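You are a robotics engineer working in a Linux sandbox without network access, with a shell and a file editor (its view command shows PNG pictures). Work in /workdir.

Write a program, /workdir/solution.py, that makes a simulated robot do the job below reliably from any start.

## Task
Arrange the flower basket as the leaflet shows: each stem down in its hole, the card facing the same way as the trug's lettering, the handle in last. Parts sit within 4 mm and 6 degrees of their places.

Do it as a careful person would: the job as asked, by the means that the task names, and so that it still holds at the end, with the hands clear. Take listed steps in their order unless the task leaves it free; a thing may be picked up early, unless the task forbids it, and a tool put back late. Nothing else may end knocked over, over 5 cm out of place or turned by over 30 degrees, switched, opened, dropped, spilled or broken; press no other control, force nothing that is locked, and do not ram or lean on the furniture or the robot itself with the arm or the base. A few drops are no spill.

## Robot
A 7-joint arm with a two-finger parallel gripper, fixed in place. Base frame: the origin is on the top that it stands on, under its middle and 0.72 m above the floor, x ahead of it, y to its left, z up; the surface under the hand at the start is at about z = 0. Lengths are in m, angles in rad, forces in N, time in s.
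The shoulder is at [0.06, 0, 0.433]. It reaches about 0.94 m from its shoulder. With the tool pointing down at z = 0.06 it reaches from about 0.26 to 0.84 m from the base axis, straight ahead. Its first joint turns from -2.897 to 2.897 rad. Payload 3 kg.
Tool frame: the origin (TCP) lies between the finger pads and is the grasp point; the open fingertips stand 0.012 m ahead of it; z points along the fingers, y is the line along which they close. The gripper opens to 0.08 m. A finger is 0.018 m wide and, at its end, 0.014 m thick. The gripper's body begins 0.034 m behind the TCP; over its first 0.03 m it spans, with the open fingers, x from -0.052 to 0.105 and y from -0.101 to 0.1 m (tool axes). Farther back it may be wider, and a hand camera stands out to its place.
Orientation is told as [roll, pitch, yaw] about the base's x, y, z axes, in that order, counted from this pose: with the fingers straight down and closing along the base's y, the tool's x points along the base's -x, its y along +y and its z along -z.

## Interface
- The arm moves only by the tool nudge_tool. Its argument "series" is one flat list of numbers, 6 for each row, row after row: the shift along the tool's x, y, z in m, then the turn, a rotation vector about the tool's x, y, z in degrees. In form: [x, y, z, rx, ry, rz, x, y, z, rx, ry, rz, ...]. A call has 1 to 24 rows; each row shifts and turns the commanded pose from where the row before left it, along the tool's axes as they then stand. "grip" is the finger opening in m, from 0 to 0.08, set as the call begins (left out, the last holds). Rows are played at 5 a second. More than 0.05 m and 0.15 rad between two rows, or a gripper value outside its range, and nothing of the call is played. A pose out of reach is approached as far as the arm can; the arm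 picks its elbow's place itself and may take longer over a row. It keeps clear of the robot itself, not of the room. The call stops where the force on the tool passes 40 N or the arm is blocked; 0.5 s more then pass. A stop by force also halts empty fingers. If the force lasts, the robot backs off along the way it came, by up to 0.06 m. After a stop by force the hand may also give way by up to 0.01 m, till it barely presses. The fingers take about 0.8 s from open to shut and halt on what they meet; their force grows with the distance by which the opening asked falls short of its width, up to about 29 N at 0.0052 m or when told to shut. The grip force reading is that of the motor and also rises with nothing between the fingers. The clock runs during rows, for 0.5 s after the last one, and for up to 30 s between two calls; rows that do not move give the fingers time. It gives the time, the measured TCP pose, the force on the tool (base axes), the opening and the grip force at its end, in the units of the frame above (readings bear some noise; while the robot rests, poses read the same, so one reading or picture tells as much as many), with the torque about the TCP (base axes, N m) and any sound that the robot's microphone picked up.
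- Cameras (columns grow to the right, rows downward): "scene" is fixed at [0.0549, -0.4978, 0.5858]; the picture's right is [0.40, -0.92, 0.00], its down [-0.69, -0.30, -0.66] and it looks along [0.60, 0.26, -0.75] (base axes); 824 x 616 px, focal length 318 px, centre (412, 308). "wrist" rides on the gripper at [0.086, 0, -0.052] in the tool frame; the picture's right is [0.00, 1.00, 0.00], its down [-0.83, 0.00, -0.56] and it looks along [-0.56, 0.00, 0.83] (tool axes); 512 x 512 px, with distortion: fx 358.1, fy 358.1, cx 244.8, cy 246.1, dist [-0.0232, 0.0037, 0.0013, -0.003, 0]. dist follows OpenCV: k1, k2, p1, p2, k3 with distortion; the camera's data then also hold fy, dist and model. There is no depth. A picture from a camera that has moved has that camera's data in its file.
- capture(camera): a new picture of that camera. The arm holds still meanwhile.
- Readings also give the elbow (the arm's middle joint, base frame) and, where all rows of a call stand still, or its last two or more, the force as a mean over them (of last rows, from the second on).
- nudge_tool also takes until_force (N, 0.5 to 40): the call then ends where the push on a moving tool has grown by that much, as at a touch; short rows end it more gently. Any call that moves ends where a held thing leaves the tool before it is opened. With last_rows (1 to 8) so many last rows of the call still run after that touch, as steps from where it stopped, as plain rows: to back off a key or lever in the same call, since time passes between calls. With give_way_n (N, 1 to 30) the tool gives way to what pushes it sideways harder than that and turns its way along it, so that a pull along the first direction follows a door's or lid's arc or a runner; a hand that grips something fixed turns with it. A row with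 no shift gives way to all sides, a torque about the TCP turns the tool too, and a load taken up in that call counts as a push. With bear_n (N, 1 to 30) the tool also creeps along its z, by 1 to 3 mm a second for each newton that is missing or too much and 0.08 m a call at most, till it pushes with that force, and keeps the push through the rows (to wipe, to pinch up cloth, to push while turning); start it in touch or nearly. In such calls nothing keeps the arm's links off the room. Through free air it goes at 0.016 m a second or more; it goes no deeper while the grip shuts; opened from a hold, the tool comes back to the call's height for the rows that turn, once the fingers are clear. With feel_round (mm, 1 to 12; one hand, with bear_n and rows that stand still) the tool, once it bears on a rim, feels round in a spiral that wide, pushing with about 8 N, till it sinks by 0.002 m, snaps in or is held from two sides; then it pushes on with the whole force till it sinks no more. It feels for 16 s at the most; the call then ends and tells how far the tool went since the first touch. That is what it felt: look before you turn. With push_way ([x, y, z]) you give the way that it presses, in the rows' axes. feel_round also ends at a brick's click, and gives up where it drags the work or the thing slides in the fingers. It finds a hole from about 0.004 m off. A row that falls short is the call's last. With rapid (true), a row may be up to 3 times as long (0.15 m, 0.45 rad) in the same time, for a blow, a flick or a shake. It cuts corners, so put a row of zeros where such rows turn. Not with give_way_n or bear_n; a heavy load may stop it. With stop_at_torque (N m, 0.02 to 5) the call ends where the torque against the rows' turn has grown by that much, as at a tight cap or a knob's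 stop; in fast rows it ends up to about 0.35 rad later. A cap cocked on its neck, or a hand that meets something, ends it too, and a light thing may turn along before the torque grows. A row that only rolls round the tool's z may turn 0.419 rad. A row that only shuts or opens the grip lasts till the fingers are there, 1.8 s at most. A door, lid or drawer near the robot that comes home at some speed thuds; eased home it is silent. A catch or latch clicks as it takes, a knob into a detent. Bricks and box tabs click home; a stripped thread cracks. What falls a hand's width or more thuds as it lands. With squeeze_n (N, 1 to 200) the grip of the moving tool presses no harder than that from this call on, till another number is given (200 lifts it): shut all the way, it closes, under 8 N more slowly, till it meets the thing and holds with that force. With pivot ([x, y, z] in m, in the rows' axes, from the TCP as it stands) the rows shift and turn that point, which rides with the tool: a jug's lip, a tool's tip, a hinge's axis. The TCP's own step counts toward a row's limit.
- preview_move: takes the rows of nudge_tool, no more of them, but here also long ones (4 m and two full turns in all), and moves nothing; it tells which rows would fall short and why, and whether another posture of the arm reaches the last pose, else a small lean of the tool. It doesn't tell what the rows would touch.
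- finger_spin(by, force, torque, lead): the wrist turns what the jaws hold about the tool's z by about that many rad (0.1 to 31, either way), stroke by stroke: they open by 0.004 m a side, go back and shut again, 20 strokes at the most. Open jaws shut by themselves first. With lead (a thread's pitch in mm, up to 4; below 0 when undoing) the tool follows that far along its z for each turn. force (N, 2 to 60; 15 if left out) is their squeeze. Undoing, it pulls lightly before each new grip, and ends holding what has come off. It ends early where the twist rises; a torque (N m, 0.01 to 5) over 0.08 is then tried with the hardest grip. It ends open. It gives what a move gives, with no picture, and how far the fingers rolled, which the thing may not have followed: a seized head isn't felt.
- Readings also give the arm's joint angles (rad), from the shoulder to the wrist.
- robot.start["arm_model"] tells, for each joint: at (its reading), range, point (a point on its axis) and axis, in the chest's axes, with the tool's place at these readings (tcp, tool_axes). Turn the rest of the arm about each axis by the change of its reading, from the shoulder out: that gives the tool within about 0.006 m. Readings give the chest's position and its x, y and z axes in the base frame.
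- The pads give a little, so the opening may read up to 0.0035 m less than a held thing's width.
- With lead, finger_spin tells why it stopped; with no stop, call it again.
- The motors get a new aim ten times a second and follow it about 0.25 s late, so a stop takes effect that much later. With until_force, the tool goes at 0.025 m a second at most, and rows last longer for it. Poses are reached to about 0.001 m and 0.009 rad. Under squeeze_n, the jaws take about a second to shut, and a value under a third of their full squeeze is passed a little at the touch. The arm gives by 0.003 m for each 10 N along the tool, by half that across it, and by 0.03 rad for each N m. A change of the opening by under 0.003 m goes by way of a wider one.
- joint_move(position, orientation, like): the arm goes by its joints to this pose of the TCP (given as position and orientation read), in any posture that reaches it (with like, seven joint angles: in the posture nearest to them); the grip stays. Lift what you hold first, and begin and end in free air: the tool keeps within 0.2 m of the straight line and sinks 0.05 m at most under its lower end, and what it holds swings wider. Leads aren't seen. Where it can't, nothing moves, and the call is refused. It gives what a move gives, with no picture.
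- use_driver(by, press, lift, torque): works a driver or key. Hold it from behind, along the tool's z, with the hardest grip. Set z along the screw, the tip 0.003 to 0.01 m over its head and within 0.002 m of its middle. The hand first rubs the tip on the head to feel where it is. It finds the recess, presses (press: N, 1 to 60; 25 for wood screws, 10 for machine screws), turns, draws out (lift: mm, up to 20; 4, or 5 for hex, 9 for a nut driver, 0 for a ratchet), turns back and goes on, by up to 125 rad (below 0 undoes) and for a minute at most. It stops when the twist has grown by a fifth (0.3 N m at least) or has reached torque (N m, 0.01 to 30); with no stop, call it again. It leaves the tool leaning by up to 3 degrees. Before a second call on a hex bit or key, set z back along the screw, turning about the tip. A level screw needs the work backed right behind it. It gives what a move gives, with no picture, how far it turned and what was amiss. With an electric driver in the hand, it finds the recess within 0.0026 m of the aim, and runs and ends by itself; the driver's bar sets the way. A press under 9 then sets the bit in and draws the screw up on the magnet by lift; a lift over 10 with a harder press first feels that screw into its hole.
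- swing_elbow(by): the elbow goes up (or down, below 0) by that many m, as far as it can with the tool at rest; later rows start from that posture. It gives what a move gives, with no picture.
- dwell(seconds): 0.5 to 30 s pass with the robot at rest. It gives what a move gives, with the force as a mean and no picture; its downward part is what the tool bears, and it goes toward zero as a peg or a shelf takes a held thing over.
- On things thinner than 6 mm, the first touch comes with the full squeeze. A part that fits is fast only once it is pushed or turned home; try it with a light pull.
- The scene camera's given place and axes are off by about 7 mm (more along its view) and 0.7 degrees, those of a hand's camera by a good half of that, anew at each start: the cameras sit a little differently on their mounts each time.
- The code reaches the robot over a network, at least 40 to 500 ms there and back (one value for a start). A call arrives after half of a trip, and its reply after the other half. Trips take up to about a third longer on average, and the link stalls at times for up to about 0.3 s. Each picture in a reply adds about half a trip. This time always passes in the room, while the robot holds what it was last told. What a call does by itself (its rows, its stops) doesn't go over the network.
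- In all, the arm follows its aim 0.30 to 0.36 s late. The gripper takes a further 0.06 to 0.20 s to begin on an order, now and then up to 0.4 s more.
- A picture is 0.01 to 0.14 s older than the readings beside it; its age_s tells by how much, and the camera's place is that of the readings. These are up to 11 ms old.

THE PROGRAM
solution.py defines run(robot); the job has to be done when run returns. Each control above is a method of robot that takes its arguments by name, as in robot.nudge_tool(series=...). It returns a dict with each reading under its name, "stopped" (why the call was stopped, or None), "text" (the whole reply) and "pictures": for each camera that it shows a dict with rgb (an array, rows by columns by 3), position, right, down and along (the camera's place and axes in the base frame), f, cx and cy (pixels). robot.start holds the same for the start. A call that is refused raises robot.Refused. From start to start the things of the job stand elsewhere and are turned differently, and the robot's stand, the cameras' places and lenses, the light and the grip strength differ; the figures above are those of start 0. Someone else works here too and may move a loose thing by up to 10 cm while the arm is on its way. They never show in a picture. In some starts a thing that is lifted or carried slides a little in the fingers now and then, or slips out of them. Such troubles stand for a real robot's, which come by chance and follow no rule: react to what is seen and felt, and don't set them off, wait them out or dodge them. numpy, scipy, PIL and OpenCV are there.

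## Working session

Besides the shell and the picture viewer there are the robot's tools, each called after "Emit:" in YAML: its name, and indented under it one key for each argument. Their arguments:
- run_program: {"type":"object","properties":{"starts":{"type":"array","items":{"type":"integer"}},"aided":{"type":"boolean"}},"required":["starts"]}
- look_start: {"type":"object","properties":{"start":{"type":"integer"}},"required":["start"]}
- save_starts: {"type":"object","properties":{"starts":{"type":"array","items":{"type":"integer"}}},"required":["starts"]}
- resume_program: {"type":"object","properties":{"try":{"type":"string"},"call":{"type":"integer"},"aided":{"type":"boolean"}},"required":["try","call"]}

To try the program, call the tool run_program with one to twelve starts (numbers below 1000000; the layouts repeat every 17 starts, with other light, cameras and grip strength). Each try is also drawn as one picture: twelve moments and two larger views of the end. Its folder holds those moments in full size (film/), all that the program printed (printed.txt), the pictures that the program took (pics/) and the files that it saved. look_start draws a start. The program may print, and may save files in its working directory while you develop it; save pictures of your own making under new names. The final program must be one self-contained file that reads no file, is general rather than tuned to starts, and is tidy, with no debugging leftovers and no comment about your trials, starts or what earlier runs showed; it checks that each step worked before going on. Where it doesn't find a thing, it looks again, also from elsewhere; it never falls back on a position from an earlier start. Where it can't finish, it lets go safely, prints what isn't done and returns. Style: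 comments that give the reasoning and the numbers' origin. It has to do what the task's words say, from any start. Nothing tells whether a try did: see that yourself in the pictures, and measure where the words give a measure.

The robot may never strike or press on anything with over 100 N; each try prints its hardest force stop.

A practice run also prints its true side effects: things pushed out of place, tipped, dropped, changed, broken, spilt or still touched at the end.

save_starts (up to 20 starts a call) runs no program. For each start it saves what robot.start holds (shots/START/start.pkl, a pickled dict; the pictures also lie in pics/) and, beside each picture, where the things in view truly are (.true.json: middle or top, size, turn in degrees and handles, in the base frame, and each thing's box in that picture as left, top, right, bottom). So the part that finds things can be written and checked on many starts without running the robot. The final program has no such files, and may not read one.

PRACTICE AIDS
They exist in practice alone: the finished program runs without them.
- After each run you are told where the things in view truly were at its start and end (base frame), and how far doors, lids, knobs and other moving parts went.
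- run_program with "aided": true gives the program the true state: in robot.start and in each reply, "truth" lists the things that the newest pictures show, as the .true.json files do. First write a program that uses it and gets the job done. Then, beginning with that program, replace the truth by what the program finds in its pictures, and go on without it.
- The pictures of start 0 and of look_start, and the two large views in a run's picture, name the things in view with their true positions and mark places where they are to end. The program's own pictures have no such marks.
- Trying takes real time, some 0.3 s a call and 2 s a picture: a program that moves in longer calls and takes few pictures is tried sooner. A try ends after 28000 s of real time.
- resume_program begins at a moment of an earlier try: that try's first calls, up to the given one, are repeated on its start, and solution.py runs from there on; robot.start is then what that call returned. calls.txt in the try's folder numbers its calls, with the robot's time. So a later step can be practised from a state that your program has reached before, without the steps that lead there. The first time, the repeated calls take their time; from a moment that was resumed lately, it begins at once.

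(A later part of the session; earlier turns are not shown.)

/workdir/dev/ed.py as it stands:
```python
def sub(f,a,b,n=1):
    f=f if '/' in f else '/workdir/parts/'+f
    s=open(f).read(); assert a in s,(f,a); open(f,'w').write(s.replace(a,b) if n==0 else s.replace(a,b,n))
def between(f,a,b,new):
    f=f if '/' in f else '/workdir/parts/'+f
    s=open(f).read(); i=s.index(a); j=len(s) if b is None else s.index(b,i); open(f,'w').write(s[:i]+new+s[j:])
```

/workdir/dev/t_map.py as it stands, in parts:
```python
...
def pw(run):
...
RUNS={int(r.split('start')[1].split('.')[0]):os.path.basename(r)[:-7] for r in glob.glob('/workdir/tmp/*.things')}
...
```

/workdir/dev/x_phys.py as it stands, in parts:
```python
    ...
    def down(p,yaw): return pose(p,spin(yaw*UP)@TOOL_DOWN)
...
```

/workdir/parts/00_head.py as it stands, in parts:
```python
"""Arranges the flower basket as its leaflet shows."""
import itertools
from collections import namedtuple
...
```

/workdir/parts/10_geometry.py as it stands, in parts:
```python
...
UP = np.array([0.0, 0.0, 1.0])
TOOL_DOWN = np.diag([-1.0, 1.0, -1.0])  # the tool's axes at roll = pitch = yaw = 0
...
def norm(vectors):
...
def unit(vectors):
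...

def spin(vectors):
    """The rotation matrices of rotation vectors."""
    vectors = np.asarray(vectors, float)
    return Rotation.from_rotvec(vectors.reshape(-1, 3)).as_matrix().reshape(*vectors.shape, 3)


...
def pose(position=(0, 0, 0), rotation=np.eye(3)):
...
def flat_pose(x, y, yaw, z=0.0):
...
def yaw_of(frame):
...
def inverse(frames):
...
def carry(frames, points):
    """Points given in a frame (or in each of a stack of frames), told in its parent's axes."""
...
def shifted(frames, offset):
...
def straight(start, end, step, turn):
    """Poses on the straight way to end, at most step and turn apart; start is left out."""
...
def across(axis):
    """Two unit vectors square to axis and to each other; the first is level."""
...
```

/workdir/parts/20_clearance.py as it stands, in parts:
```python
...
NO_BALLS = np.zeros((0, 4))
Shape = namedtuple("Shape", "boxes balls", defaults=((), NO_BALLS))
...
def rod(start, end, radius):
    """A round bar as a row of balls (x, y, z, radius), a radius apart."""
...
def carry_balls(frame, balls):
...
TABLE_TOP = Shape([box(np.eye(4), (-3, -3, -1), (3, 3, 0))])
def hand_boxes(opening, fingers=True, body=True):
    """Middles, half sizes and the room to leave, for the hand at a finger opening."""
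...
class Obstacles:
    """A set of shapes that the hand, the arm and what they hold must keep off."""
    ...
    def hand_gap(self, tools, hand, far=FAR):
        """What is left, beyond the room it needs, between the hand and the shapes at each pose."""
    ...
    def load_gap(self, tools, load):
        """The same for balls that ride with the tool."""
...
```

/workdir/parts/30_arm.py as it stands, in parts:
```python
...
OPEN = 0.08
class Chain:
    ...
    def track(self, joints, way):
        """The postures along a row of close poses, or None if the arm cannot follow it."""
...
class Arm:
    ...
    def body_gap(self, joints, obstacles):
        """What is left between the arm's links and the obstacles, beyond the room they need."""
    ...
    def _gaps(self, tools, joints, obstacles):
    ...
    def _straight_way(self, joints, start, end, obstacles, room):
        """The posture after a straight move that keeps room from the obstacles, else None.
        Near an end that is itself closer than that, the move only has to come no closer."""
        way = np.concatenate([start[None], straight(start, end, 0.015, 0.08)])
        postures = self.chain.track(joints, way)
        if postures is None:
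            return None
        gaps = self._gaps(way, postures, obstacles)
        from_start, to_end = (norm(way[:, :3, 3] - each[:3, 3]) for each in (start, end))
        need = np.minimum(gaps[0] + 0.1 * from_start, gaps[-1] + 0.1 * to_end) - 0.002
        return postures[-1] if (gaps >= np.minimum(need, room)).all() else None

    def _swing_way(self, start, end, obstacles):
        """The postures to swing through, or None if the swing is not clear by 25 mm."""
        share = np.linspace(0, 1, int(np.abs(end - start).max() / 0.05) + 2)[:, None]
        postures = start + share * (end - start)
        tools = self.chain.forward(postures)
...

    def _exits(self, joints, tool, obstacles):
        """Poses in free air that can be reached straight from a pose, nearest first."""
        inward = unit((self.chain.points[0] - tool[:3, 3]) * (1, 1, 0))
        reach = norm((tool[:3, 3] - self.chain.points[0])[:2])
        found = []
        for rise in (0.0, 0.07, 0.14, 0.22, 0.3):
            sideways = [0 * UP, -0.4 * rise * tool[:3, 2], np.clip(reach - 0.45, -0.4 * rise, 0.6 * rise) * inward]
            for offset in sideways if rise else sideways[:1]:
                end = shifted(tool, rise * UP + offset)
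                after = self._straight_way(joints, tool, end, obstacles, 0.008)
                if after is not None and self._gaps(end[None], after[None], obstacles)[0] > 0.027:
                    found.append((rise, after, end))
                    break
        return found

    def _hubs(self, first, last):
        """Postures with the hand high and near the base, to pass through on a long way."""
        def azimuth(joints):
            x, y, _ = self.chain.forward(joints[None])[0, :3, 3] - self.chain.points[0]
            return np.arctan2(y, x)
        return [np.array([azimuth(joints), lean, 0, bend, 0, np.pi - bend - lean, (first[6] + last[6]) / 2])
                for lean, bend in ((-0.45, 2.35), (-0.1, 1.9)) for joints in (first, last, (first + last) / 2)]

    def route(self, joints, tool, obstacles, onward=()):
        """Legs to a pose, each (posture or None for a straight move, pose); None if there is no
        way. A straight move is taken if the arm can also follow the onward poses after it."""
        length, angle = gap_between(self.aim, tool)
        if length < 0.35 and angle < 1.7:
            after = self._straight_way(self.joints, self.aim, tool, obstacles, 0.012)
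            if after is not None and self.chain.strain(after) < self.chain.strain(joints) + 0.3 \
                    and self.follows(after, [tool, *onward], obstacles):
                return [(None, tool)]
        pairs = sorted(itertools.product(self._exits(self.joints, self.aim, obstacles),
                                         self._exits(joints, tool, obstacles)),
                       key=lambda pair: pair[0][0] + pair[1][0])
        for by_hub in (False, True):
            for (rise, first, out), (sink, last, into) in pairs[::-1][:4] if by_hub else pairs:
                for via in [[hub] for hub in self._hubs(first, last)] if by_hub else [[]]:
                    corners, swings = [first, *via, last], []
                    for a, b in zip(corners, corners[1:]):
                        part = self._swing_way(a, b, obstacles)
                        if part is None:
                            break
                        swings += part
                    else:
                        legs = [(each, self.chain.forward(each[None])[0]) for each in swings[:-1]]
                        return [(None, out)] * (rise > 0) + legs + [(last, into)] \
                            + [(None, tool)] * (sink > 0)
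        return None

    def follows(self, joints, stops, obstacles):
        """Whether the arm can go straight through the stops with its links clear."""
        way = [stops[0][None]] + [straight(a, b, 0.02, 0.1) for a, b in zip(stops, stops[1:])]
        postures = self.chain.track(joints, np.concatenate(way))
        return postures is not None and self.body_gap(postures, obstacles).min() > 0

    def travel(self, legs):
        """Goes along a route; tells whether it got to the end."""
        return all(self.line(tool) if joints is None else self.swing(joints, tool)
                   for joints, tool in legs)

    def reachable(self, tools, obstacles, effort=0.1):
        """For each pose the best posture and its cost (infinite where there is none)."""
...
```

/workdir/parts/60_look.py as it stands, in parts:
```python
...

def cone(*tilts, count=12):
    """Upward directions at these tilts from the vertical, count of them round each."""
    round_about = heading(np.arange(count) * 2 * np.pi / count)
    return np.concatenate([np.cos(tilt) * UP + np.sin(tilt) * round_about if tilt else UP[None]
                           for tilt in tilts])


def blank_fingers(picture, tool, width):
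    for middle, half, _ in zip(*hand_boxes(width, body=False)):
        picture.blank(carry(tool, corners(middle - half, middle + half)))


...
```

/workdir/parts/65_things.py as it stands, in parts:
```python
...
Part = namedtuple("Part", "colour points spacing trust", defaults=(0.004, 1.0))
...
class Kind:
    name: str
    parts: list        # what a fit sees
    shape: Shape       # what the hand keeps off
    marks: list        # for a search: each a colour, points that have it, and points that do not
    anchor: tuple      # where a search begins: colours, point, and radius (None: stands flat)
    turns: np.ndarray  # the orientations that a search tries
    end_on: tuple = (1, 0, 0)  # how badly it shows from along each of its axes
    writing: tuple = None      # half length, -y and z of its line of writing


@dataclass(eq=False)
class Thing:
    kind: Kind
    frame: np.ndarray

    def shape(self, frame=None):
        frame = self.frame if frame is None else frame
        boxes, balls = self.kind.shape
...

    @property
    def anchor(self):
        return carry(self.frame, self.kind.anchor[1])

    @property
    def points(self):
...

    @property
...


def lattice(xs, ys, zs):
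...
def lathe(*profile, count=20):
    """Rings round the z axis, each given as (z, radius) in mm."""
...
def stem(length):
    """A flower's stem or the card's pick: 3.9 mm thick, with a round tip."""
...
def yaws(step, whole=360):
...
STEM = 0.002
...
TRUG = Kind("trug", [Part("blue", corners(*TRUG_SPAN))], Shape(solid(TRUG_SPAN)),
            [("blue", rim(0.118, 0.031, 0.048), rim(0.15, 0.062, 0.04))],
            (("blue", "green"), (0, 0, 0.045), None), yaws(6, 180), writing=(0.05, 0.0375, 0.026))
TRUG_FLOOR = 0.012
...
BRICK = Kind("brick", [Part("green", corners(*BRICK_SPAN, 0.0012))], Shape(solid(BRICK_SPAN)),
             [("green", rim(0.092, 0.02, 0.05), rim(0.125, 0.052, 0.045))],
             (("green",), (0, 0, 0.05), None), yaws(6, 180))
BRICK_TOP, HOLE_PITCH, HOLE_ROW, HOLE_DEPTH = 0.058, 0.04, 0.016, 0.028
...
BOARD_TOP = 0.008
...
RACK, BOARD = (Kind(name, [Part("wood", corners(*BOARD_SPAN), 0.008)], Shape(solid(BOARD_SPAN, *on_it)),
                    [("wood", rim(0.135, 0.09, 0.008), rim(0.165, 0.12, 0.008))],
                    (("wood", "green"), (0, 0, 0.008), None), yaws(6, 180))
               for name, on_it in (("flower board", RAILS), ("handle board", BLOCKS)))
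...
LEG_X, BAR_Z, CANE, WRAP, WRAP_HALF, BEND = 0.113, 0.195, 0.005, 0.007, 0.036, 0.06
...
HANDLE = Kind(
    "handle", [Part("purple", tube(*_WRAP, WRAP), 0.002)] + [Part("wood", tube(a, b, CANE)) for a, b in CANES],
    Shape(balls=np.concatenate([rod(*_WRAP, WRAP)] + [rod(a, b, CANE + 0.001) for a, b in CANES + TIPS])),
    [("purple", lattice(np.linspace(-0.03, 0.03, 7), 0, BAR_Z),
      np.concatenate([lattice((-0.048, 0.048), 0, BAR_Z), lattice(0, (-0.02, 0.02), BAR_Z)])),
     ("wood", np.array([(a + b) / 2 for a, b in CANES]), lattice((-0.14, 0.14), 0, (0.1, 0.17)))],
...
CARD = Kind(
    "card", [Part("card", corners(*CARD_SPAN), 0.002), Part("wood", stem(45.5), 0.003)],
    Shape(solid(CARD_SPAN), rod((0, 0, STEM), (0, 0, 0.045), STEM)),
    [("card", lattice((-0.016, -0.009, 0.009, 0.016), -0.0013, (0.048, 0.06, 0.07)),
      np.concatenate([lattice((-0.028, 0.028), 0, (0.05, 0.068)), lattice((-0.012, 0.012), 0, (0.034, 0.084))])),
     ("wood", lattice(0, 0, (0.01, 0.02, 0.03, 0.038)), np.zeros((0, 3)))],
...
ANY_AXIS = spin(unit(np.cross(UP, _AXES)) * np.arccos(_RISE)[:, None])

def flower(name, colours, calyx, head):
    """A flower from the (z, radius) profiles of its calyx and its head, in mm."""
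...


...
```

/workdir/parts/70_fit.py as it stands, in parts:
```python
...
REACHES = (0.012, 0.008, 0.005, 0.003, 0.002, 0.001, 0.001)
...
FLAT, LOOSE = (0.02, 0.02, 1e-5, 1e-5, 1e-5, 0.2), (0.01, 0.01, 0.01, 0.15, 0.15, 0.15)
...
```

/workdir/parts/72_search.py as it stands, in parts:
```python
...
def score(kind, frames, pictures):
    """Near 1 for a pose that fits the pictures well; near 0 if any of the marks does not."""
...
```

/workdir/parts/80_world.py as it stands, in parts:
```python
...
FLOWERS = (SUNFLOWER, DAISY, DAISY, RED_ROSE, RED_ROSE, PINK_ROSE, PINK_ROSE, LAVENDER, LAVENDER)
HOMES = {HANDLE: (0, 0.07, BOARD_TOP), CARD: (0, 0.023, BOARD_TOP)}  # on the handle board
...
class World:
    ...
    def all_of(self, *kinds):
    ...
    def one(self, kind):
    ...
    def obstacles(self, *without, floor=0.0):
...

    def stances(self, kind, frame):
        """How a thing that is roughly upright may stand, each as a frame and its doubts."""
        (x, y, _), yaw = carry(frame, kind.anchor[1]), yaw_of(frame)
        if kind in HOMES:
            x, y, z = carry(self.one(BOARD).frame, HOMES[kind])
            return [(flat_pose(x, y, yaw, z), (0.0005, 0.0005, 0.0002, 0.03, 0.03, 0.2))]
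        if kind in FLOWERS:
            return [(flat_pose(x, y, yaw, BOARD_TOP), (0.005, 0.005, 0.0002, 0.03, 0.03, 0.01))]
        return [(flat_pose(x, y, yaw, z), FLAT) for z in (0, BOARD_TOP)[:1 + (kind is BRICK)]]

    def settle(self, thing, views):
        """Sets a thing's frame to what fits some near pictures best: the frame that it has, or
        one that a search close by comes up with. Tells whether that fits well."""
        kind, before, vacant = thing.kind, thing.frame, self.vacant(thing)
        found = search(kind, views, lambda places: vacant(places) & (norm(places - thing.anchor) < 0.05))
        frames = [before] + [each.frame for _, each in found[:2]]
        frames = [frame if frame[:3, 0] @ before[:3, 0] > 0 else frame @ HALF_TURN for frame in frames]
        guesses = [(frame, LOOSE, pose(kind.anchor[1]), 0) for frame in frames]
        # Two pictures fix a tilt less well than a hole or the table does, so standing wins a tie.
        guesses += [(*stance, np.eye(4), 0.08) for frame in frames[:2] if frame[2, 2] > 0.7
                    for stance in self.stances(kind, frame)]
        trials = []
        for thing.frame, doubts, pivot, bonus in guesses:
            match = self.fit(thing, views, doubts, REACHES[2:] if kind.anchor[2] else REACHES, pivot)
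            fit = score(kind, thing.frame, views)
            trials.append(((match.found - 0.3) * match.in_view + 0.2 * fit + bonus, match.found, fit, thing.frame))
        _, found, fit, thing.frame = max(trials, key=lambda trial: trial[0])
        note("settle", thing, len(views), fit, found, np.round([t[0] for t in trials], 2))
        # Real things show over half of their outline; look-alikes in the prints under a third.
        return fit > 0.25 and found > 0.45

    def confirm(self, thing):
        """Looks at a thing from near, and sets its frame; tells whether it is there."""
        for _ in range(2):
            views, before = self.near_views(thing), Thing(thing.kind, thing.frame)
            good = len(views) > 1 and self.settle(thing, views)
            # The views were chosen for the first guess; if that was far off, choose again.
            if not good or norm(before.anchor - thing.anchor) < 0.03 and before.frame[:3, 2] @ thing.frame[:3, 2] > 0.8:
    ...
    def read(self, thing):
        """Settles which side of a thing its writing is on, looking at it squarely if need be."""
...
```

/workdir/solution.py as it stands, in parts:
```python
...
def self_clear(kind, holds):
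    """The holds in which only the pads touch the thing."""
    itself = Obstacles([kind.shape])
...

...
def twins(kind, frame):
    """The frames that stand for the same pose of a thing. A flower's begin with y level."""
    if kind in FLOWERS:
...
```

```bash
cd /workdir; cat > tmp/a.py <<'E'
exec(open('/workdir/dev/ed.py').read())
between('65_things.py',"def flower(name",None,'''def flower(name, colours, calyx, head, drum):
    """A flower from the (z, radius) profiles of its calyx and its head, in mm. To the touch the
    head is a drum, given as (from z, to z, radius)."""
    neck, (widest, radius) = calyx[0][0], max(head, key=lambda ring: ring[1])
    middle = (head[0][0] + head[-1][0]) / 2
    parts = [Part("green", stem(neck), 0.002),
             Part(colours[0], lathe(*head), 0.002, 0.15), Part("green", lathe(*calyx), 0.002, 0.15)]
    along = np.linspace(3, calyx[-1][0], 12)
    inner = [(z, 0.7 * r) for z, r in head[1:] if r > 0.6 * radius]
    marks = [(colours[0], lathe(*inner, count=6), lathe((widest, 1.4 * radius + 6), count=8)),
             ("green", lattice(0, 0, along / 1000), lathe((along[3], 12), (along[6], 12), count=5))]
    balls = [rod((0, 0, STEM), (0, 0, neck / 1000), STEM)]
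    low, high, wide = drum
    for z, r in calyx + [(z, wide) for z in np.linspace(low + 3, high - 3, (high - low) // 6)]:
        ring = lathe((z, max(r - 3, 0)), count=int(max(1, 1.3 * (r - 3))))
        balls.append(np.column_stack([ring, np.full(len(ring), 0.003)]))
    return Kind(name, parts, Shape(balls=np.concatenate(balls)), marks,
                (colours, (0, 0, middle / 1000), max(radius, 14) / 1000), ANY_AXIS, end_on=(0, 0, 2),
                drum=np.array(drum) / 1000)


_ROSE = ([(46.5, 4), (51, 7)], [(52.5, 8), (56, 12), (60, 14.5), (66, 14), (69.5, 10.3), (71, 4)],
         (54, 72, 15))
RED_ROSE, PINK_ROSE = flower("red rose", ("red",), *_ROSE), flower("pink rose", ("pink",), *_ROSE)
DAISY = flower("daisy", ("pale", "yellow"), [(86.5, 4.5), (93, 7)],
               [(94, 5), (97, 13), (102, 19.5), (105, 18)], (95, 108, 20))
SUNFLOWER = flower("sunflower", ("yellow",), [(120.5, 4.5), (127, 7)],
                   [(128, 7), (131, 17), (136, 26.3), (138.5, 25)], (129, 142, 27))
LAVENDER = flower("lavender", ("purple",), [(87, 2.1), (89, 2.1)],
                  [(89, 3), (93, 7.4), (103, 7.1), (112, 6.7), (121, 6.1), (130, 5.3), (138, 4.6),
                   (142.5, 2.5)], (90, 145, 7))
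ROSES = (RED_ROSE, PINK_ROSE)


def lying(kind, point, yaw, floor=0.0, tip_floor=0.0):
    """A flower that lies with its head at a point and its stem trailing behind a heading; its x
    points down. With no floor for the tip it balances level on its head, as roses do."""
    low, high, radius = kind.drum
    rise = 0 if tip_floor is None else np.arctan((floor + radius - tip_floor - STEM) / (low - STEM))
    rotation = spin(yaw * UP) @ spin((0, np.pi / 2 - rise, 0))
    head = (point[0], point[1], floor + radius * np.cos(rise) + (high - low) / 2 * np.sin(rise))
    return pose(head, rotation) @ pose((0, 0, -(low + high) / 2))
''')
sub('65_things.py','''    writing: tuple = None      # half length, -y and z of its line of writing
''','''    writing: tuple = None      # half length, -y and z of its line of writing
    drum: tuple = None         # a flower's head: from z, to z, radius
''')
sub('65_things.py','''    @property
    def anchor(self):''','''    def balls(self, tool):
        """The thing as balls in a tool's axes; each box is filled with them."""
        balls = [self.kind.shape.balls[::2]]
        for frame, half in self.kind.shape.boxes:
            radius = np.clip(half.min(), 0.003, 0.01)
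            inner = lattice(*[np.linspace(-each, each, int(1.2 * each / radius) + 2)
                              for each in np.maximum(half - radius, 0)])
            balls.append(np.column_stack([carry(frame, inner), np.full(len(inner), radius)]))
        return carry_balls(inverse(tool) @ self.frame, np.concatenate(balls))

    @property
    def upright(self):
        return self.frame[2, 2] > 0.7

    @property
    def anchor(self):''')
between('80_world.py',"    def stances(","    def settle(",'''    def stances(self, kind, frame):
        """How a thing that is roughly at a frame may stand or lie: each a frame and its doubts."""
        (x, y, z), yaw = carry(frame, kind.anchor[1]), yaw_of(frame)
        if kind in FLOWERS and abs(frame[2, 2]) < 0.45:
            head, floors = carry(frame, np.mean(kind.drum[:2]) * UP), (0, BOARD_TOP)
            frames = [lying(kind, head, np.arctan2(frame[1, 2], frame[0, 2]), floor, tip_floor)
                      for floor in floors for tip_floor in floors + (None,) * (kind in ROSES)]
            return [(each, (0.0004, 0.01, 0.01, 0.15, 0.005, 0.01)) for each in frames
                    if abs(carry(each, kind.anchor[1])[2] - z) < 0.006 and abs(each - frame)[2, 3] < 0.009]
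        if frame[2, 2] < 0.7:
            return []
        if kind in HOMES:
            x, y, z = carry(self.one(BOARD).frame, HOMES[kind])
            return [(flat_pose(x, y, yaw, z), (0.0005, 0.0005, 0.0002, 0.03, 0.03, 0.2))]
        if kind in FLOWERS:
            return [(flat_pose(x, y, yaw, BOARD_TOP), (0.005, 0.005, 0.0002, 0.03, 0.03, 0.01))]
        return [(flat_pose(x, y, yaw, z), FLAT) for z in (0, BOARD_TOP)[:1 + (kind is BRICK)]]

''')
between('80_world.py',"        guesses = [(frame, LOOSE","        _, found, fit, thing.frame = max",'''        trials = []

        def attempt(frame, doubts, pivot, bonus):
            thing.frame = frame
            match = self.fit(thing, views, doubts, REACHES[2:] if kind.anchor[2] else REACHES, pivot)
            fit = score(kind, thing.frame, views)
            trials.append(((match.found - 0.3) * match.in_view + 0.2 * fit + bonus, match.found, fit, thing.frame))

        for frame in frames:
            attempt(frame, LOOSE, None, 0)
        # Two pictures fix a height or a tilt less well than a hole or the table does, so a
        # stance wins a tie.
        for frame in before, max(trials, key=lambda trial: trial[0])[-1]:
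            for stance in self.stances(kind, frame):
                attempt(*stance, np.eye(4), 0.08)
''')
between('30_arm.py',"    def _exits(","    def _hubs(",'''    def exits(self, joints, tool, obstacles):
        """Yields poses in free air that can be reached straight from a pose, nearest first, each
        with its distance and its posture. Up is tried first, then back, then aslant."""
        inward = unit((self.chain.points[0] - tool[:3, 3]) * (1, 1, 0))
        inward *= np.clip(4 * norm((tool[:3, 3] - self.chain.points[0])[:2]) - 1.8, -0.4, 0.6)
        ways = unit([UP, UP - 0.4 * tool[:3, 2], UP + inward, -tool[:3, 2], *cone(0.6, 1.1, count=8)])
        hand = hand_boxes(max(self.opening, self.width))
        for length in (0.0, 0.07, 0.14, 0.22, 0.32):
            ends = shifted(tool, length * ways[:None if length else 1])
            ends = ends[np.minimum(obstacles.hand_gap(ends, hand), obstacles.load_gap(ends, self.load)) > 0.027]
            for end in ends:
                after = self._straight_way(joints, tool, end, obstacles, 0.008)
                if after is not None and self._gaps(end[None], after[None], obstacles)[0] > 0.027:
                    yield length, after, end
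                    break

''')
sub('30_arm.py',"self._exits(","self.exits(",0)
sub('30_arm.py','''        way = np.concatenate([start[None], straight(start, end, 0.015, 0.08)])
        postures = self.chain.track(joints, way)
        if postures is None:
            return None
        gaps = self._gaps(way, postures, obstacles)
        from_start, to_end = (norm(way[:, :3, 3] - each[:3, 3]) for each in (start, end))
        need = np.minimum(gaps[0] + 0.1 * from_start, gaps[-1] + 0.1 * to_end) - 0.002
        return postures[-1] if (gaps >= np.minimum(need, room)).all() else None
''','''        way = np.concatenate([start[None], straight(start, end, 0.015, 0.08)])
        from_start, to_end = (norm(way[:, :3, 3] - each[:3, 3]) for each in (start, end))

        def keeps_off(gaps):
            need = np.minimum(min(gaps[0], 0.001) + 0.06 * from_start, min(gaps[-1], 0.001) + 0.06 * to_end)
            return (gaps >= np.minimum(need - 0.001, room)).all()

        if not keeps_off(obstacles.hand_gap(way, hand_boxes(max(self.opening, self.width)))) \\
                or not keeps_off(obstacles.load_gap(way, self.load)):
            return None
        postures = self.chain.track(joints, way)
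        return postures[-1] if postures is not None and keeps_off(self.body_gap(postures, obstacles)) else None
''')
sub('30_arm.py','''    def exits(self, joints, tool, obstacles):''','''    def holding(self, width, load):
        """The arm as it would be with another opening and load, to plan with."""
        other = copy.copy(self)
        other.opening, other.width, other.load = width, width, load
        return other

    def exits(self, joints, tool, obstacles):''')
sub('00_head.py','import itertools','import copy\nimport itertools')
s=open('/workdir/parts/60_look.py').read(); i=s.index('def cone('); j=s.index('def blank_fingers'); c=s[i:j]
open('/workdir/parts/60_look.py','w').write(s[:i]+s[j:]); sub('10_geometry.py','def spin(',c+'def spin(')
E
python3 tmp/a.py
cat > parts/85_plan.py <<'E'


# ---------------------------------------------------------------------------------------------
# Holds: the ways in which the fingers can take each kind of thing.
# ---------------------------------------------------------------------------------------------

# In the thing's frame: the tool, and the point that is gripped. Then the width between the shut
# fingers, the opening to come with, and a cost for how much less sure this hold is than the
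# best. A rough hold serves only to move a thing aside.
Hold = namedtuple("Hold", "tool point width opening cost rough")


def backed(tools, by):
    return tools @ pose((0, 0, -by))


def hold_at(point, width, opening, cost, lean=0, roll=0, turn=0, depth=0.0, rough=False):
    """A hold on a point that lies depth ahead of the TCP. From above and closing along y, the
    tool is turned about z, rolled about x and then leans about its own y (degrees); a positive
    lean lowers the camera. The pads end 12 mm ahead of the TCP, so depth costs more and more."""
    turn, roll, lean = np.radians((turn, roll, lean))
    rotation = spin(turn * UP) @ spin((roll, 0, 0)) @ spin((0, -lean, 0)) @ TOOL_DOWN
    return Hold(backed(pose(point, rotation), depth), np.array(point, float), width, opening,
                cost + 8000 * depth ** 2, rough)


def flower_holds(kind, stems):
    """Across the head; across the stem at these heights; and on the head's rim, with the
    fingertips just short of the calyx."""
    low, high, radius = kind.drum
    head, holds = (0, 0, (low + high) / 2), []
    for lean, side in itertools.product((0, 20, 35, 45, 55, 65, 75, 90, 105, 120, 135), (1, -1)):
        holds += [hold_at(head, 2 * radius, 2 * radius + spare, 0.004 * lean + 35 * (0.016 - spare),
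                          side * lean, depth=depth, rough=lean > 90)
                  for depth in (0, 0.004, 0.008) for spare in (0.016, 0.008)]
        holds += [hold_at((0, 0, z), 2 * STEM, opening, 0.2 + 0.004 * lean + 35 * (0.02 - opening),
                          side * lean, depth=depth, rough=lean > 105)
                  for z in stems * (lean > 50) for depth in (0.003, 0.008) for opening in (0.02, 0.012)]
    return holds + [hold_at(head, high - low, high - low + spare, 0.7 - 8000 * depth ** 2 + 35 * (0.016 - spare),
                            roll=roll, depth=depth, rough=True)
                    for roll in (90, -90) for spare in (0.016, 0.008)
                    for depth in [max(0.0195, radius - 0.001)] * (kind is not LAVENDER)]


def brick_holds():
    """Across its top edge: the trug's sides come up to 20 mm under that."""
    return [hold_at((x, 0, 0.054), 0.054, opening, 12 * abs(x) + 0.01 * abs(lean) + 30 * (OPEN - opening),
                    lean, depth=depth)
            for x in (0, -0.025, 0.025, -0.05, 0.05, -0.07, 0.07) for depth in (0, 0.007)
            for lean in (0, -12, 12, -24, 24, -36, 36, -50, 50) for opening in (OPEN, 0.066)]


def card_holds():
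    """By its edges or by its faces."""
    return [hold_at((0, -0.0013, 0.066), width, width + 0.018, cost + 0.004 * abs(lean), side * lean,
                    turn=turn + half, depth=depth)
            for width, turn, cost in ((0.04, 90, 0), (0.0026, 0, 0.3)) for half in (0, 180)
            for lean in (0, 9, 16, 25, 35, 45, 60, 75) for side in (1, -1) for depth in (0, 0.006, 0.011)]


def handle_holds():
    """On its wrap. Rolled about the bar, the camera sees past the bar to the far leg."""
    return [hold_at((0, 0, BAR_Z), 2 * WRAP, 0.04, 0.5 * (roll == 0) + 0.008 * abs(roll) + 0.01 * abs(lean),
                    lean, roll, depth=depth)
            for roll in (0, -20, 20, -35, 35, -50, 50, -65, 65, -80, 80)
            for lean in (0, -15, 15, -30, 30) for depth in (0, 0.004, 0.008)]


def self_clear(kind, holds):
    """The holds in which only the pads touch the thing."""
    itself = Obstacles([kind.shape])
    return [hold for hold in holds if itself.hand_gap(hold.tool[None], hand_boxes(hold.opening), 0.001) > -0.001]


HOLDS = {kind: self_clear(kind, holds) for kind, holds in {
    RED_ROSE: flower_holds(RED_ROSE, (0.034,)), PINK_ROSE: flower_holds(PINK_ROSE, (0.034,)),
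    DAISY: flower_holds(DAISY, (0.05, 0.072)), SUNFLOWER: flower_holds(SUNFLOWER, (0.07, 0.1)),
    LAVENDER: flower_holds(LAVENDER, (0.07,)),
    BRICK: brick_holds(), CARD: card_holds(), HANDLE: handle_holds()}.items()}


def unseen_tip(hold):
    """A cost for holds in which the camera cannot check the tip that is to find a hole: it sees
    from 0 to 69 degrees off the tool's z, and the head hides what lies behind it."""
    eye = carry(hold.tool, (0.086, 0, -0.052))
    x, _, z = -eye @ hold.tool[:3, :3]
    return 0.7 * (not 0.03 < np.arctan2(-x, z) < 1.15 or norm(eye[:2]) < 0.25 * eye[2])


# ---------------------------------------------------------------------------------------------
# Planning: choosing a hold with which a thing can be both picked up and set where it is to go.
# ---------------------------------------------------------------------------------------------

# The tool's poses before, at and after a pick or a setting down, and the posture at the first.
Move = namedtuple("Move", "cost joints stops")
BACK_OFF, HOVER, RELEASE = 0.06, 0.04, 0.009
ROOMY = 0.005  # a gap that costs nothing


def twins(kind, frame):
    """The frames that stand for the same pose of a thing. A flower's begin with y level."""
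    if kind in FLOWERS:
        level, third = across(frame[:3, 2])
        return pose(frame[:3, 3], np.column_stack([-third, level, frame[:3, 2]]) @ yaws(15))
    return frame @ pose(rotation=yaws(360 if kind is CARD else 180))


def tightness(ways, opening, obstacles):
    """A cost for the hand's narrowest gap along each of some ways; infinite if there is none.
    Fingers that point upward by more than 20 degrees are of no use over a table."""
    hand, gaps = hand_boxes(opening), np.where(ways[0][:, 2, 2] < 0.35, ROOMY, -1)
    for way, shapes in [(ways[0], Obstacles([TABLE_TOP]))] + [(way, obstacles) for way in ways]:
        left = gaps > 0
        if left.any():
            gaps[left] = np.minimum(gaps[left], shapes.hand_gap(way[left], hand, ROOMY))
    return np.where(gaps > 0, 100 * (ROOMY - gaps), np.inf)


def cheapest(costs):
    return np.argsort(costs)[:np.isfinite(costs).sum()]


def moves(arm, tools, costs, stops_of, obstacles, most):
    """Yields the index and the Move of poses that the arm can work at, the cheaper ones first.
    For an index, stops_of gives the stops with the arm as it is on coming and on going, or None."""
    order = cheapest(costs)[:most]
    for first in range(0, len(order), 40):
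        batch = order[first:first + 40]
        joints, strain = arm.reachable(tools[batch], obstacles, effort=0.02)
        for best in cheapest(costs[batch] + strain)[:20]:
            stops, coming, going = stops_of(batch[best])
            if stops is None:
                continue
            ends = [arm.follows(joints[best], [stops[1], end], obstacles) for end in stops[::2]]
            if all(posture is not None and next(each.exits(posture, end, obstacles), None)
                   for each, posture, end in zip((coming, going), ends, stops[::2])):
                yield batch[best], Move(costs[batch[best]] + strain[best], ends[0], stops)


def grips(thing, holds, angles):
    """Holds on a thing where it is, each with the tool's poses for it. Fingers that come askew by
    an angle swing a light thing into line as they shut; they need a wider opening for that."""
    frames = twins(thing.kind, thing.frame)
    for hold, angle in itertools.product(holds, angles):
        pivot = pose(carry(thing.frame, hold.point))
        tools = pivot @ flat_pose(0, 0, angle) @ inverse(pivot) @ frames @ hold.tool
        if not angle:
            yield hold, tools
        elif hold.width < 0.01 if thing.kind is CARD else hold.opening - hold.width < 0.01:
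            wider = (0.022 if hold.width < 0.025 else 0.008) * np.tan(abs(angle))
            yield hold._replace(opening=round(hold.opening + wider, 3), cost=hold.cost + 1.5 * abs(angle)), tools


def picks(arm, thing, holds, obstacles, extra=lambda hold: 0, angles=(0,)):
    """Yields holds with the Move that picks a thing up in them; extra gives each a further cost."""
    holds, tools = zip(*grips(thing, holds, angles))
    which = np.repeat(np.arange(len(holds)), len(tools[0]))
    tools, openings = np.concatenate(tools), np.array([hold.opening for hold in holds])[which]
    itself, costs, comes = Obstacles([thing.shape()]), np.full(len(tools), np.inf), np.zeros((len(tools), 3))
    for opening in np.unique(openings):
        own = np.flatnonzero(openings == opening)
        there = tightness([tools[own]], opening, obstacles)
        own, there = own[np.isfinite(there)], there[np.isfinite(there)]
        # The gap between the fingers is a slot along x, so the hand may also come in aslant.
        for slant in (0, 0.6, -0.6, 1.2, -1.2) * bool(len(own)):
            come = tools[own, :3, :3] @ (np.sin(slant), 0, -np.cos(slant))
            ways = [shifted(tools[own], by * come) for by in (0, 0.008, 0.02, 0.04, BACK_OFF)]
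            cost = np.maximum(there, tightness(ways[1:], opening, obstacles)) + 0.5 * abs(slant)
            for way in ways:
                cost[itself.hand_gap(way, hand_boxes(opening), 0.001) < -0.001] = np.inf
            better = cost < costs[own]
            costs[own[better]], comes[own[better]] = cost[better], come[better]
    costs += 1.5 * np.abs(tools[:, 2, 1]) * (not thing.upright)  # best with both fingers equally low
    for index in np.unique(which[np.isfinite(costs)]):
        costs[which == index] += holds[index].cost + extra(holds[index])
    touching = min(obstacles.load_gap(thing.frame[None], thing.balls(thing.frame))[0], 0)

    def stops_of(index):
        """What stands in a hole leaves straight up, by 5 mm more than the hole is deep; anything
        else may also leave as the hand came. It may not run into more than it touches now."""
        tool, hold = tools[index], holds[which[index]]
        load = Thing(thing.kind, inverse(hold.tool)).balls(np.eye(4))
        in_hole = thing.upright and thing.kind is not BRICK
        for leave in [0.033 * UP] if in_hole else [0.04 * UP, BACK_OFF * comes[index], 0.012 * UP]:
            way = shifted(tool, np.linspace(0, 1, 5)[:, None] * leave)
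            if leave[2] > 0.01 and obstacles.hand_gap(way, hand_boxes(hold.width)).min() > 0 \
                    and obstacles.load_gap(way, load).min() > touching - 0.003:
                return ([shifted(tool, BACK_OFF * comes[index]), tool, way[-1]],
                        arm.holding(hold.opening, NO_BALLS), arm.holding(hold.width, load))
        return None, None, None

    for index, move in moves(arm, tools, costs, stops_of, obstacles, 480):
        yield holds[which[index]], move


def setting(goals, grasp, width, obstacles):
    """The tool's poses that bring a thing held at grasp to each of some goals, and their costs."""
    tools = goals @ grasp
    ways = [backed(tools, by) for by in (0, 0.015, 0.04)] + [shifted(tools, up * UP) for up in (0.02, HOVER)]
    return tools, tightness(ways, min(width + RELEASE, OPEN), obstacles)


def best_setting(arm, kind, goals, costs, grasp, width, obstacles):
    """The Move that sets a thing held at grasp at the best of some goals, or None."""
    tools, tight = setting(goals, grasp, width, obstacles)
    arms = arm.holding(width, Thing(kind, np.eye(4)).balls(grasp)), arm.holding(width + RELEASE, NO_BALLS)

    def stops_of(index):
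        return [shifted(tools[index], HOVER * UP), tools[index], backed(tools[index], 0.04)], *arms

    return next((move for _, move in moves(arm, tools, costs + tight, stops_of, obstacles, 120)), None)


def best_transfer(arm, thing, holds, goals, costs, obstacles, extra, angles=(0,)):
    """The cost, the hold and the pick that serve best to bring a thing to one of some goals, or
    None. Of the first three holds that work at both ends it takes the cheapest."""
    rough, settings, found = {}, {}, []

    def at_goal(hold):
        key = hold.tool.tobytes()
        if key not in rough:
            rough[key] = (costs + setting(goals, hold.tool, hold.width, obstacles)[1]).min()
        return rough[key] + extra(hold)

    for hold, pick in itertools.islice(picks(arm, thing, holds, obstacles, at_goal, angles), 40):
        key = hold.tool.tobytes()
        if key not in settings:
            settings[key] = best_setting(arm, thing.kind, goals, costs, hold.tool, hold.width, obstacles)
            if settings[key]:
                found.append((pick.cost - rough[key] + settings[key].cost, hold, pick))
        if len(found) > 2 or found and pick.cost > found[0][0] + 0.3:
            break
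    return min(found, key=lambda each: each[0], default=None)
E
cat > tmp/a.py <<'E'
exec(open('/workdir/dev/ed.py').read())
between('30_arm.py','    def follows(','    def travel(','''    def follows(self, joints, stops, obstacles):
        """The posture after going straight through some stops with the links clear, else None."""
        way = [stops[0][None]] + [straight(a, b, 0.02, 0.1) for a, b in zip(stops, stops[1:])]
        postures = self.chain.track(joints, np.concatenate(way))
        return postures[-1] if postures is not None and self.body_gap(postures, obstacles).min() > 0 else None

''')
sub('30_arm.py',"and self.follows(after, [tool, *onward], obstacles):","and self.follows(after, [tool, *onward], obstacles) is not None:")
E
python3 tmp/a.py
cat > dev/t_plan.py <<'E'
exec(open('/workdir/dev/t_map.py').read())
ORDER=[(BRICK,0,0),(CARD,0,-1),(PINK_ROSE,-1,-1),(PINK_ROSE,1,-1),(RED_ROSE,-2,-1),(RED_ROSE,2,-1),(DAISY,-1,1),(DAISY,1,1),(SUNFLOWER,0,1),(LAVENDER,-2,1),(LAVENDER,2,1),(HANDLE,0,0)]
def nm(h):
    H=h.tool; lean=np.degrees(np.arccos(-H[2,2]))*(1 if H[2,0]<1e-6 else -1)
    return ('rim' if abs(H[2,1])>0.95 else '%d%s'%(round(lean),'s' if h.width<0.005 else ''))
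def anypick(w,th,O):
    for n,ang in enumerate([(0,),(0.38,-0.38),(0.76,-0.76)]):
        if n and (th.upright and th.kind is not CARD): break
        b=next(picks(w.arm,th,HOLDS[th.kind],O,angles=ang),None)
        if b: return '%.1f/%s%s'%(b[1].cost,nm(b[0]),'~'*n)
if __name__=='__main__' and 't_plan' in sys.argv[0]:
  for k in sys.argv[1:]:
    w=pw(RUNS[int(k)])
    T=w.one(TRUG).frame; done=[]; out='%2s'%k; t0=time.time()
    for kind,i,j in ORDER:
        G=T@pose((0,0,TRUG_FLOOR) if kind is BRICK else (0,0,0.022) if kind is HANDLE else (i*HOLE_PITCH,j*HOLE_ROW,0.042))
        goals=twins(kind,shifted(G,0.014*UP*(kind in FLOWERS)))
        res=[]
        for th in w.all_of(kind):
            if th in done: continue
            O=w.obstacles(th); b=best_transfer(w.arm,th,[h for h in HOLDS[kind] if not h.rough],goals,0,O,lambda h:unseen_tip(h)*(kind not in(BRICK,HANDLE)),(0,0.3,-0.3,0.6,-0.6,0.87,-0.87) if kind is CARD else (0,)); res.append((b[0] if b else 99,b,th))
        c,b,th=min(res,key=lambda r:r[0]); 
        if b: out+=' %s%.1f/%s'%(kind.name[0],c,nm(b[1]))
        else:
            for _,_,th in res:
                b=anypick(w,th,w.obstacles(th))
                if b: out+=' %s(R%s)'%(kind.name[0],b); break
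            else:
                b=anypick(w,th,w.obstacles(*w.all_of(*FLOWERS,HANDLE),th,*done))
                out+=' %s:%s%s'%(kind.name,'BLOCKED' if b else 'NONE',th.anchor[:2].round(2))
        th.frame=G; done.append(th)
    print(out,'%.0fs'%(time.time()-t0),flush=True)
E
export OMP_NUM_THREADS=1; (ls tmp/*.things | xargs -n1 basename | sed 's/.things//' | timeout 570 xargs -P2 -n4 python3 dev/t_parts.py)
```

```text
11 n=16 53s
1 n=16 56s
13 n=16 49s
10 n=16 74s
16 n=16 53s
12 n=16 51s card[ 2  1 -2]/3
0 n=16 53s
2 n=16 65s
3 n=16 46s
7 n=16 47s pink rose[-1 -2 -3]/2
4 n=16 54s
8 n=16 64s card[-3  0  0]/1
5 n=16 50s
9 n=16 51s
6 n=16 54s
```

```bash
cd /workdir; export OMP_NUM_THREADS=1; (echo 1 2 6 7 9 12 13 16 0 3 4 5 8 10 11 | xargs -P2 -n1 python3 dev/t_plan.py > tmp/plan.txt 2>&1 &) ; sleep 570; cat tmp/plan.txt; grep "pink" tmp/011_start7.log
```

```text
 1 b0.4/0 c0.4/9 p1.6/-65 p(R3.3/-120s) red rose:BLOCKED[0.31 0.34] red rose:NONE[ 0.18 -0.  ] d(R1.5/rim) daisy:NONE[0.17 0.08] s1.0/45 l0.3/35 l0.1/20 h0.6/20 109s
 2 b0.8/0 c0.7/9 p(R1.8/135s) pink rose:BLOCKED[0.43 0.41] r(R1.6/65~) r(R2.8/-105s~) d1.0/65s daisy:BLOCKED[0.2 0.2] s1.1/75 l0.1/20 l0.4/20 h0.4/35 109s
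 7 b0.8/-24 c0.4/9 p(R0.7/rim) pink rose:BLOCKED[0.16 0.11] r1.6/65s r(R0.7/rim) d0.6/45 d(R1.2/rim) s1.4/35 l0.3/20 l0.1/0 h0.2/20 91s
 6 b0.7/-12 card:BLOCKED[ 0.12 -0.24] p1.3/-75s p(R0.9/90s) r0.7/75 r1.5/65s d0.3/35 d1.4/90s s1.6/75 l0.1/-20 l0.4/-20 h0.4/35 108s
12 b1.0/0 c1.1/9 p1.7/-75 pink rose:BLOCKED[0.23 0.04] r(R2.7/105~~) r(R0.7/-90) d0.4/35 d(R2.6/rim~~) s1.7/35 l0.3/20 l0.5/20 h0.5/35 111s
 9 brick:BLOCKED[ 0.14 -0.25] c0.6/9 p0.1/20 p(R2.1/rim) r1.0/55s r(R0.8/-90s) d0.3/35 d(R0.9/-105) s0.2/35 l0.1/20 l0.7/-20 h0.5/20 137s
13 b0.5/0 c0.5/9 p(R2.0/rim~) p(R1.1/105s) r2.3/-75s r(R2.1/rim~) d1.4/75s d(R1.0/rim) s0.3/35 l0.4/-20 l0.1/-20 h0.4/20 100s
16 b1.1/-24 c0.3/9 p1.3/-75s p(R1.3/-105s) r1.4/55s red rose:NONE[0.45 0.72] d2.0/-75 daisy:BLOCKED[0.42 0.41] s1.0/45 l0.0/0 l0.1/-20 h0.2/20 107s
 0 b0.3/0 c0.1/9 p0.9/75 p(R0.7/rim) r0.5/55 r2.0/-65 d(R1.0/rim) d(R1.3/rim) s1.3/-75 l0.1/20 l0.2/20 h0.2/20 102s
 3 b1.5/12 c0.9/9 p(R1.5/90s~) p1.3/65s r0.9/65 r(R0.7/rim) d(R1.4/-105~) d(R1.2/rim) s1.1/-90 l0.1/0 l0.0/0 h0.3/35 89s
guesses pink rose 0.77 0.71 0.56 0.26 0.25 0.24 0.23
settle <pink rose [0.182 0.132 0.012] z[-0.69 -0.73 -0.04] err[-1.  -1.5 -2.8] dtilt2> 2 0.77 0.92 [ 0.77  0.66 -0.03  0.66  0.58]
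settle <pink rose [0.212 0.338 0.015] z[ 0.76 -0.65 -0.  ] err[ 0.  -1.5 -0.1] dtilt0> 2 0.63 0.90 [0.74 0.75 0.04 0.69 0.81 0.7  0.81]
```

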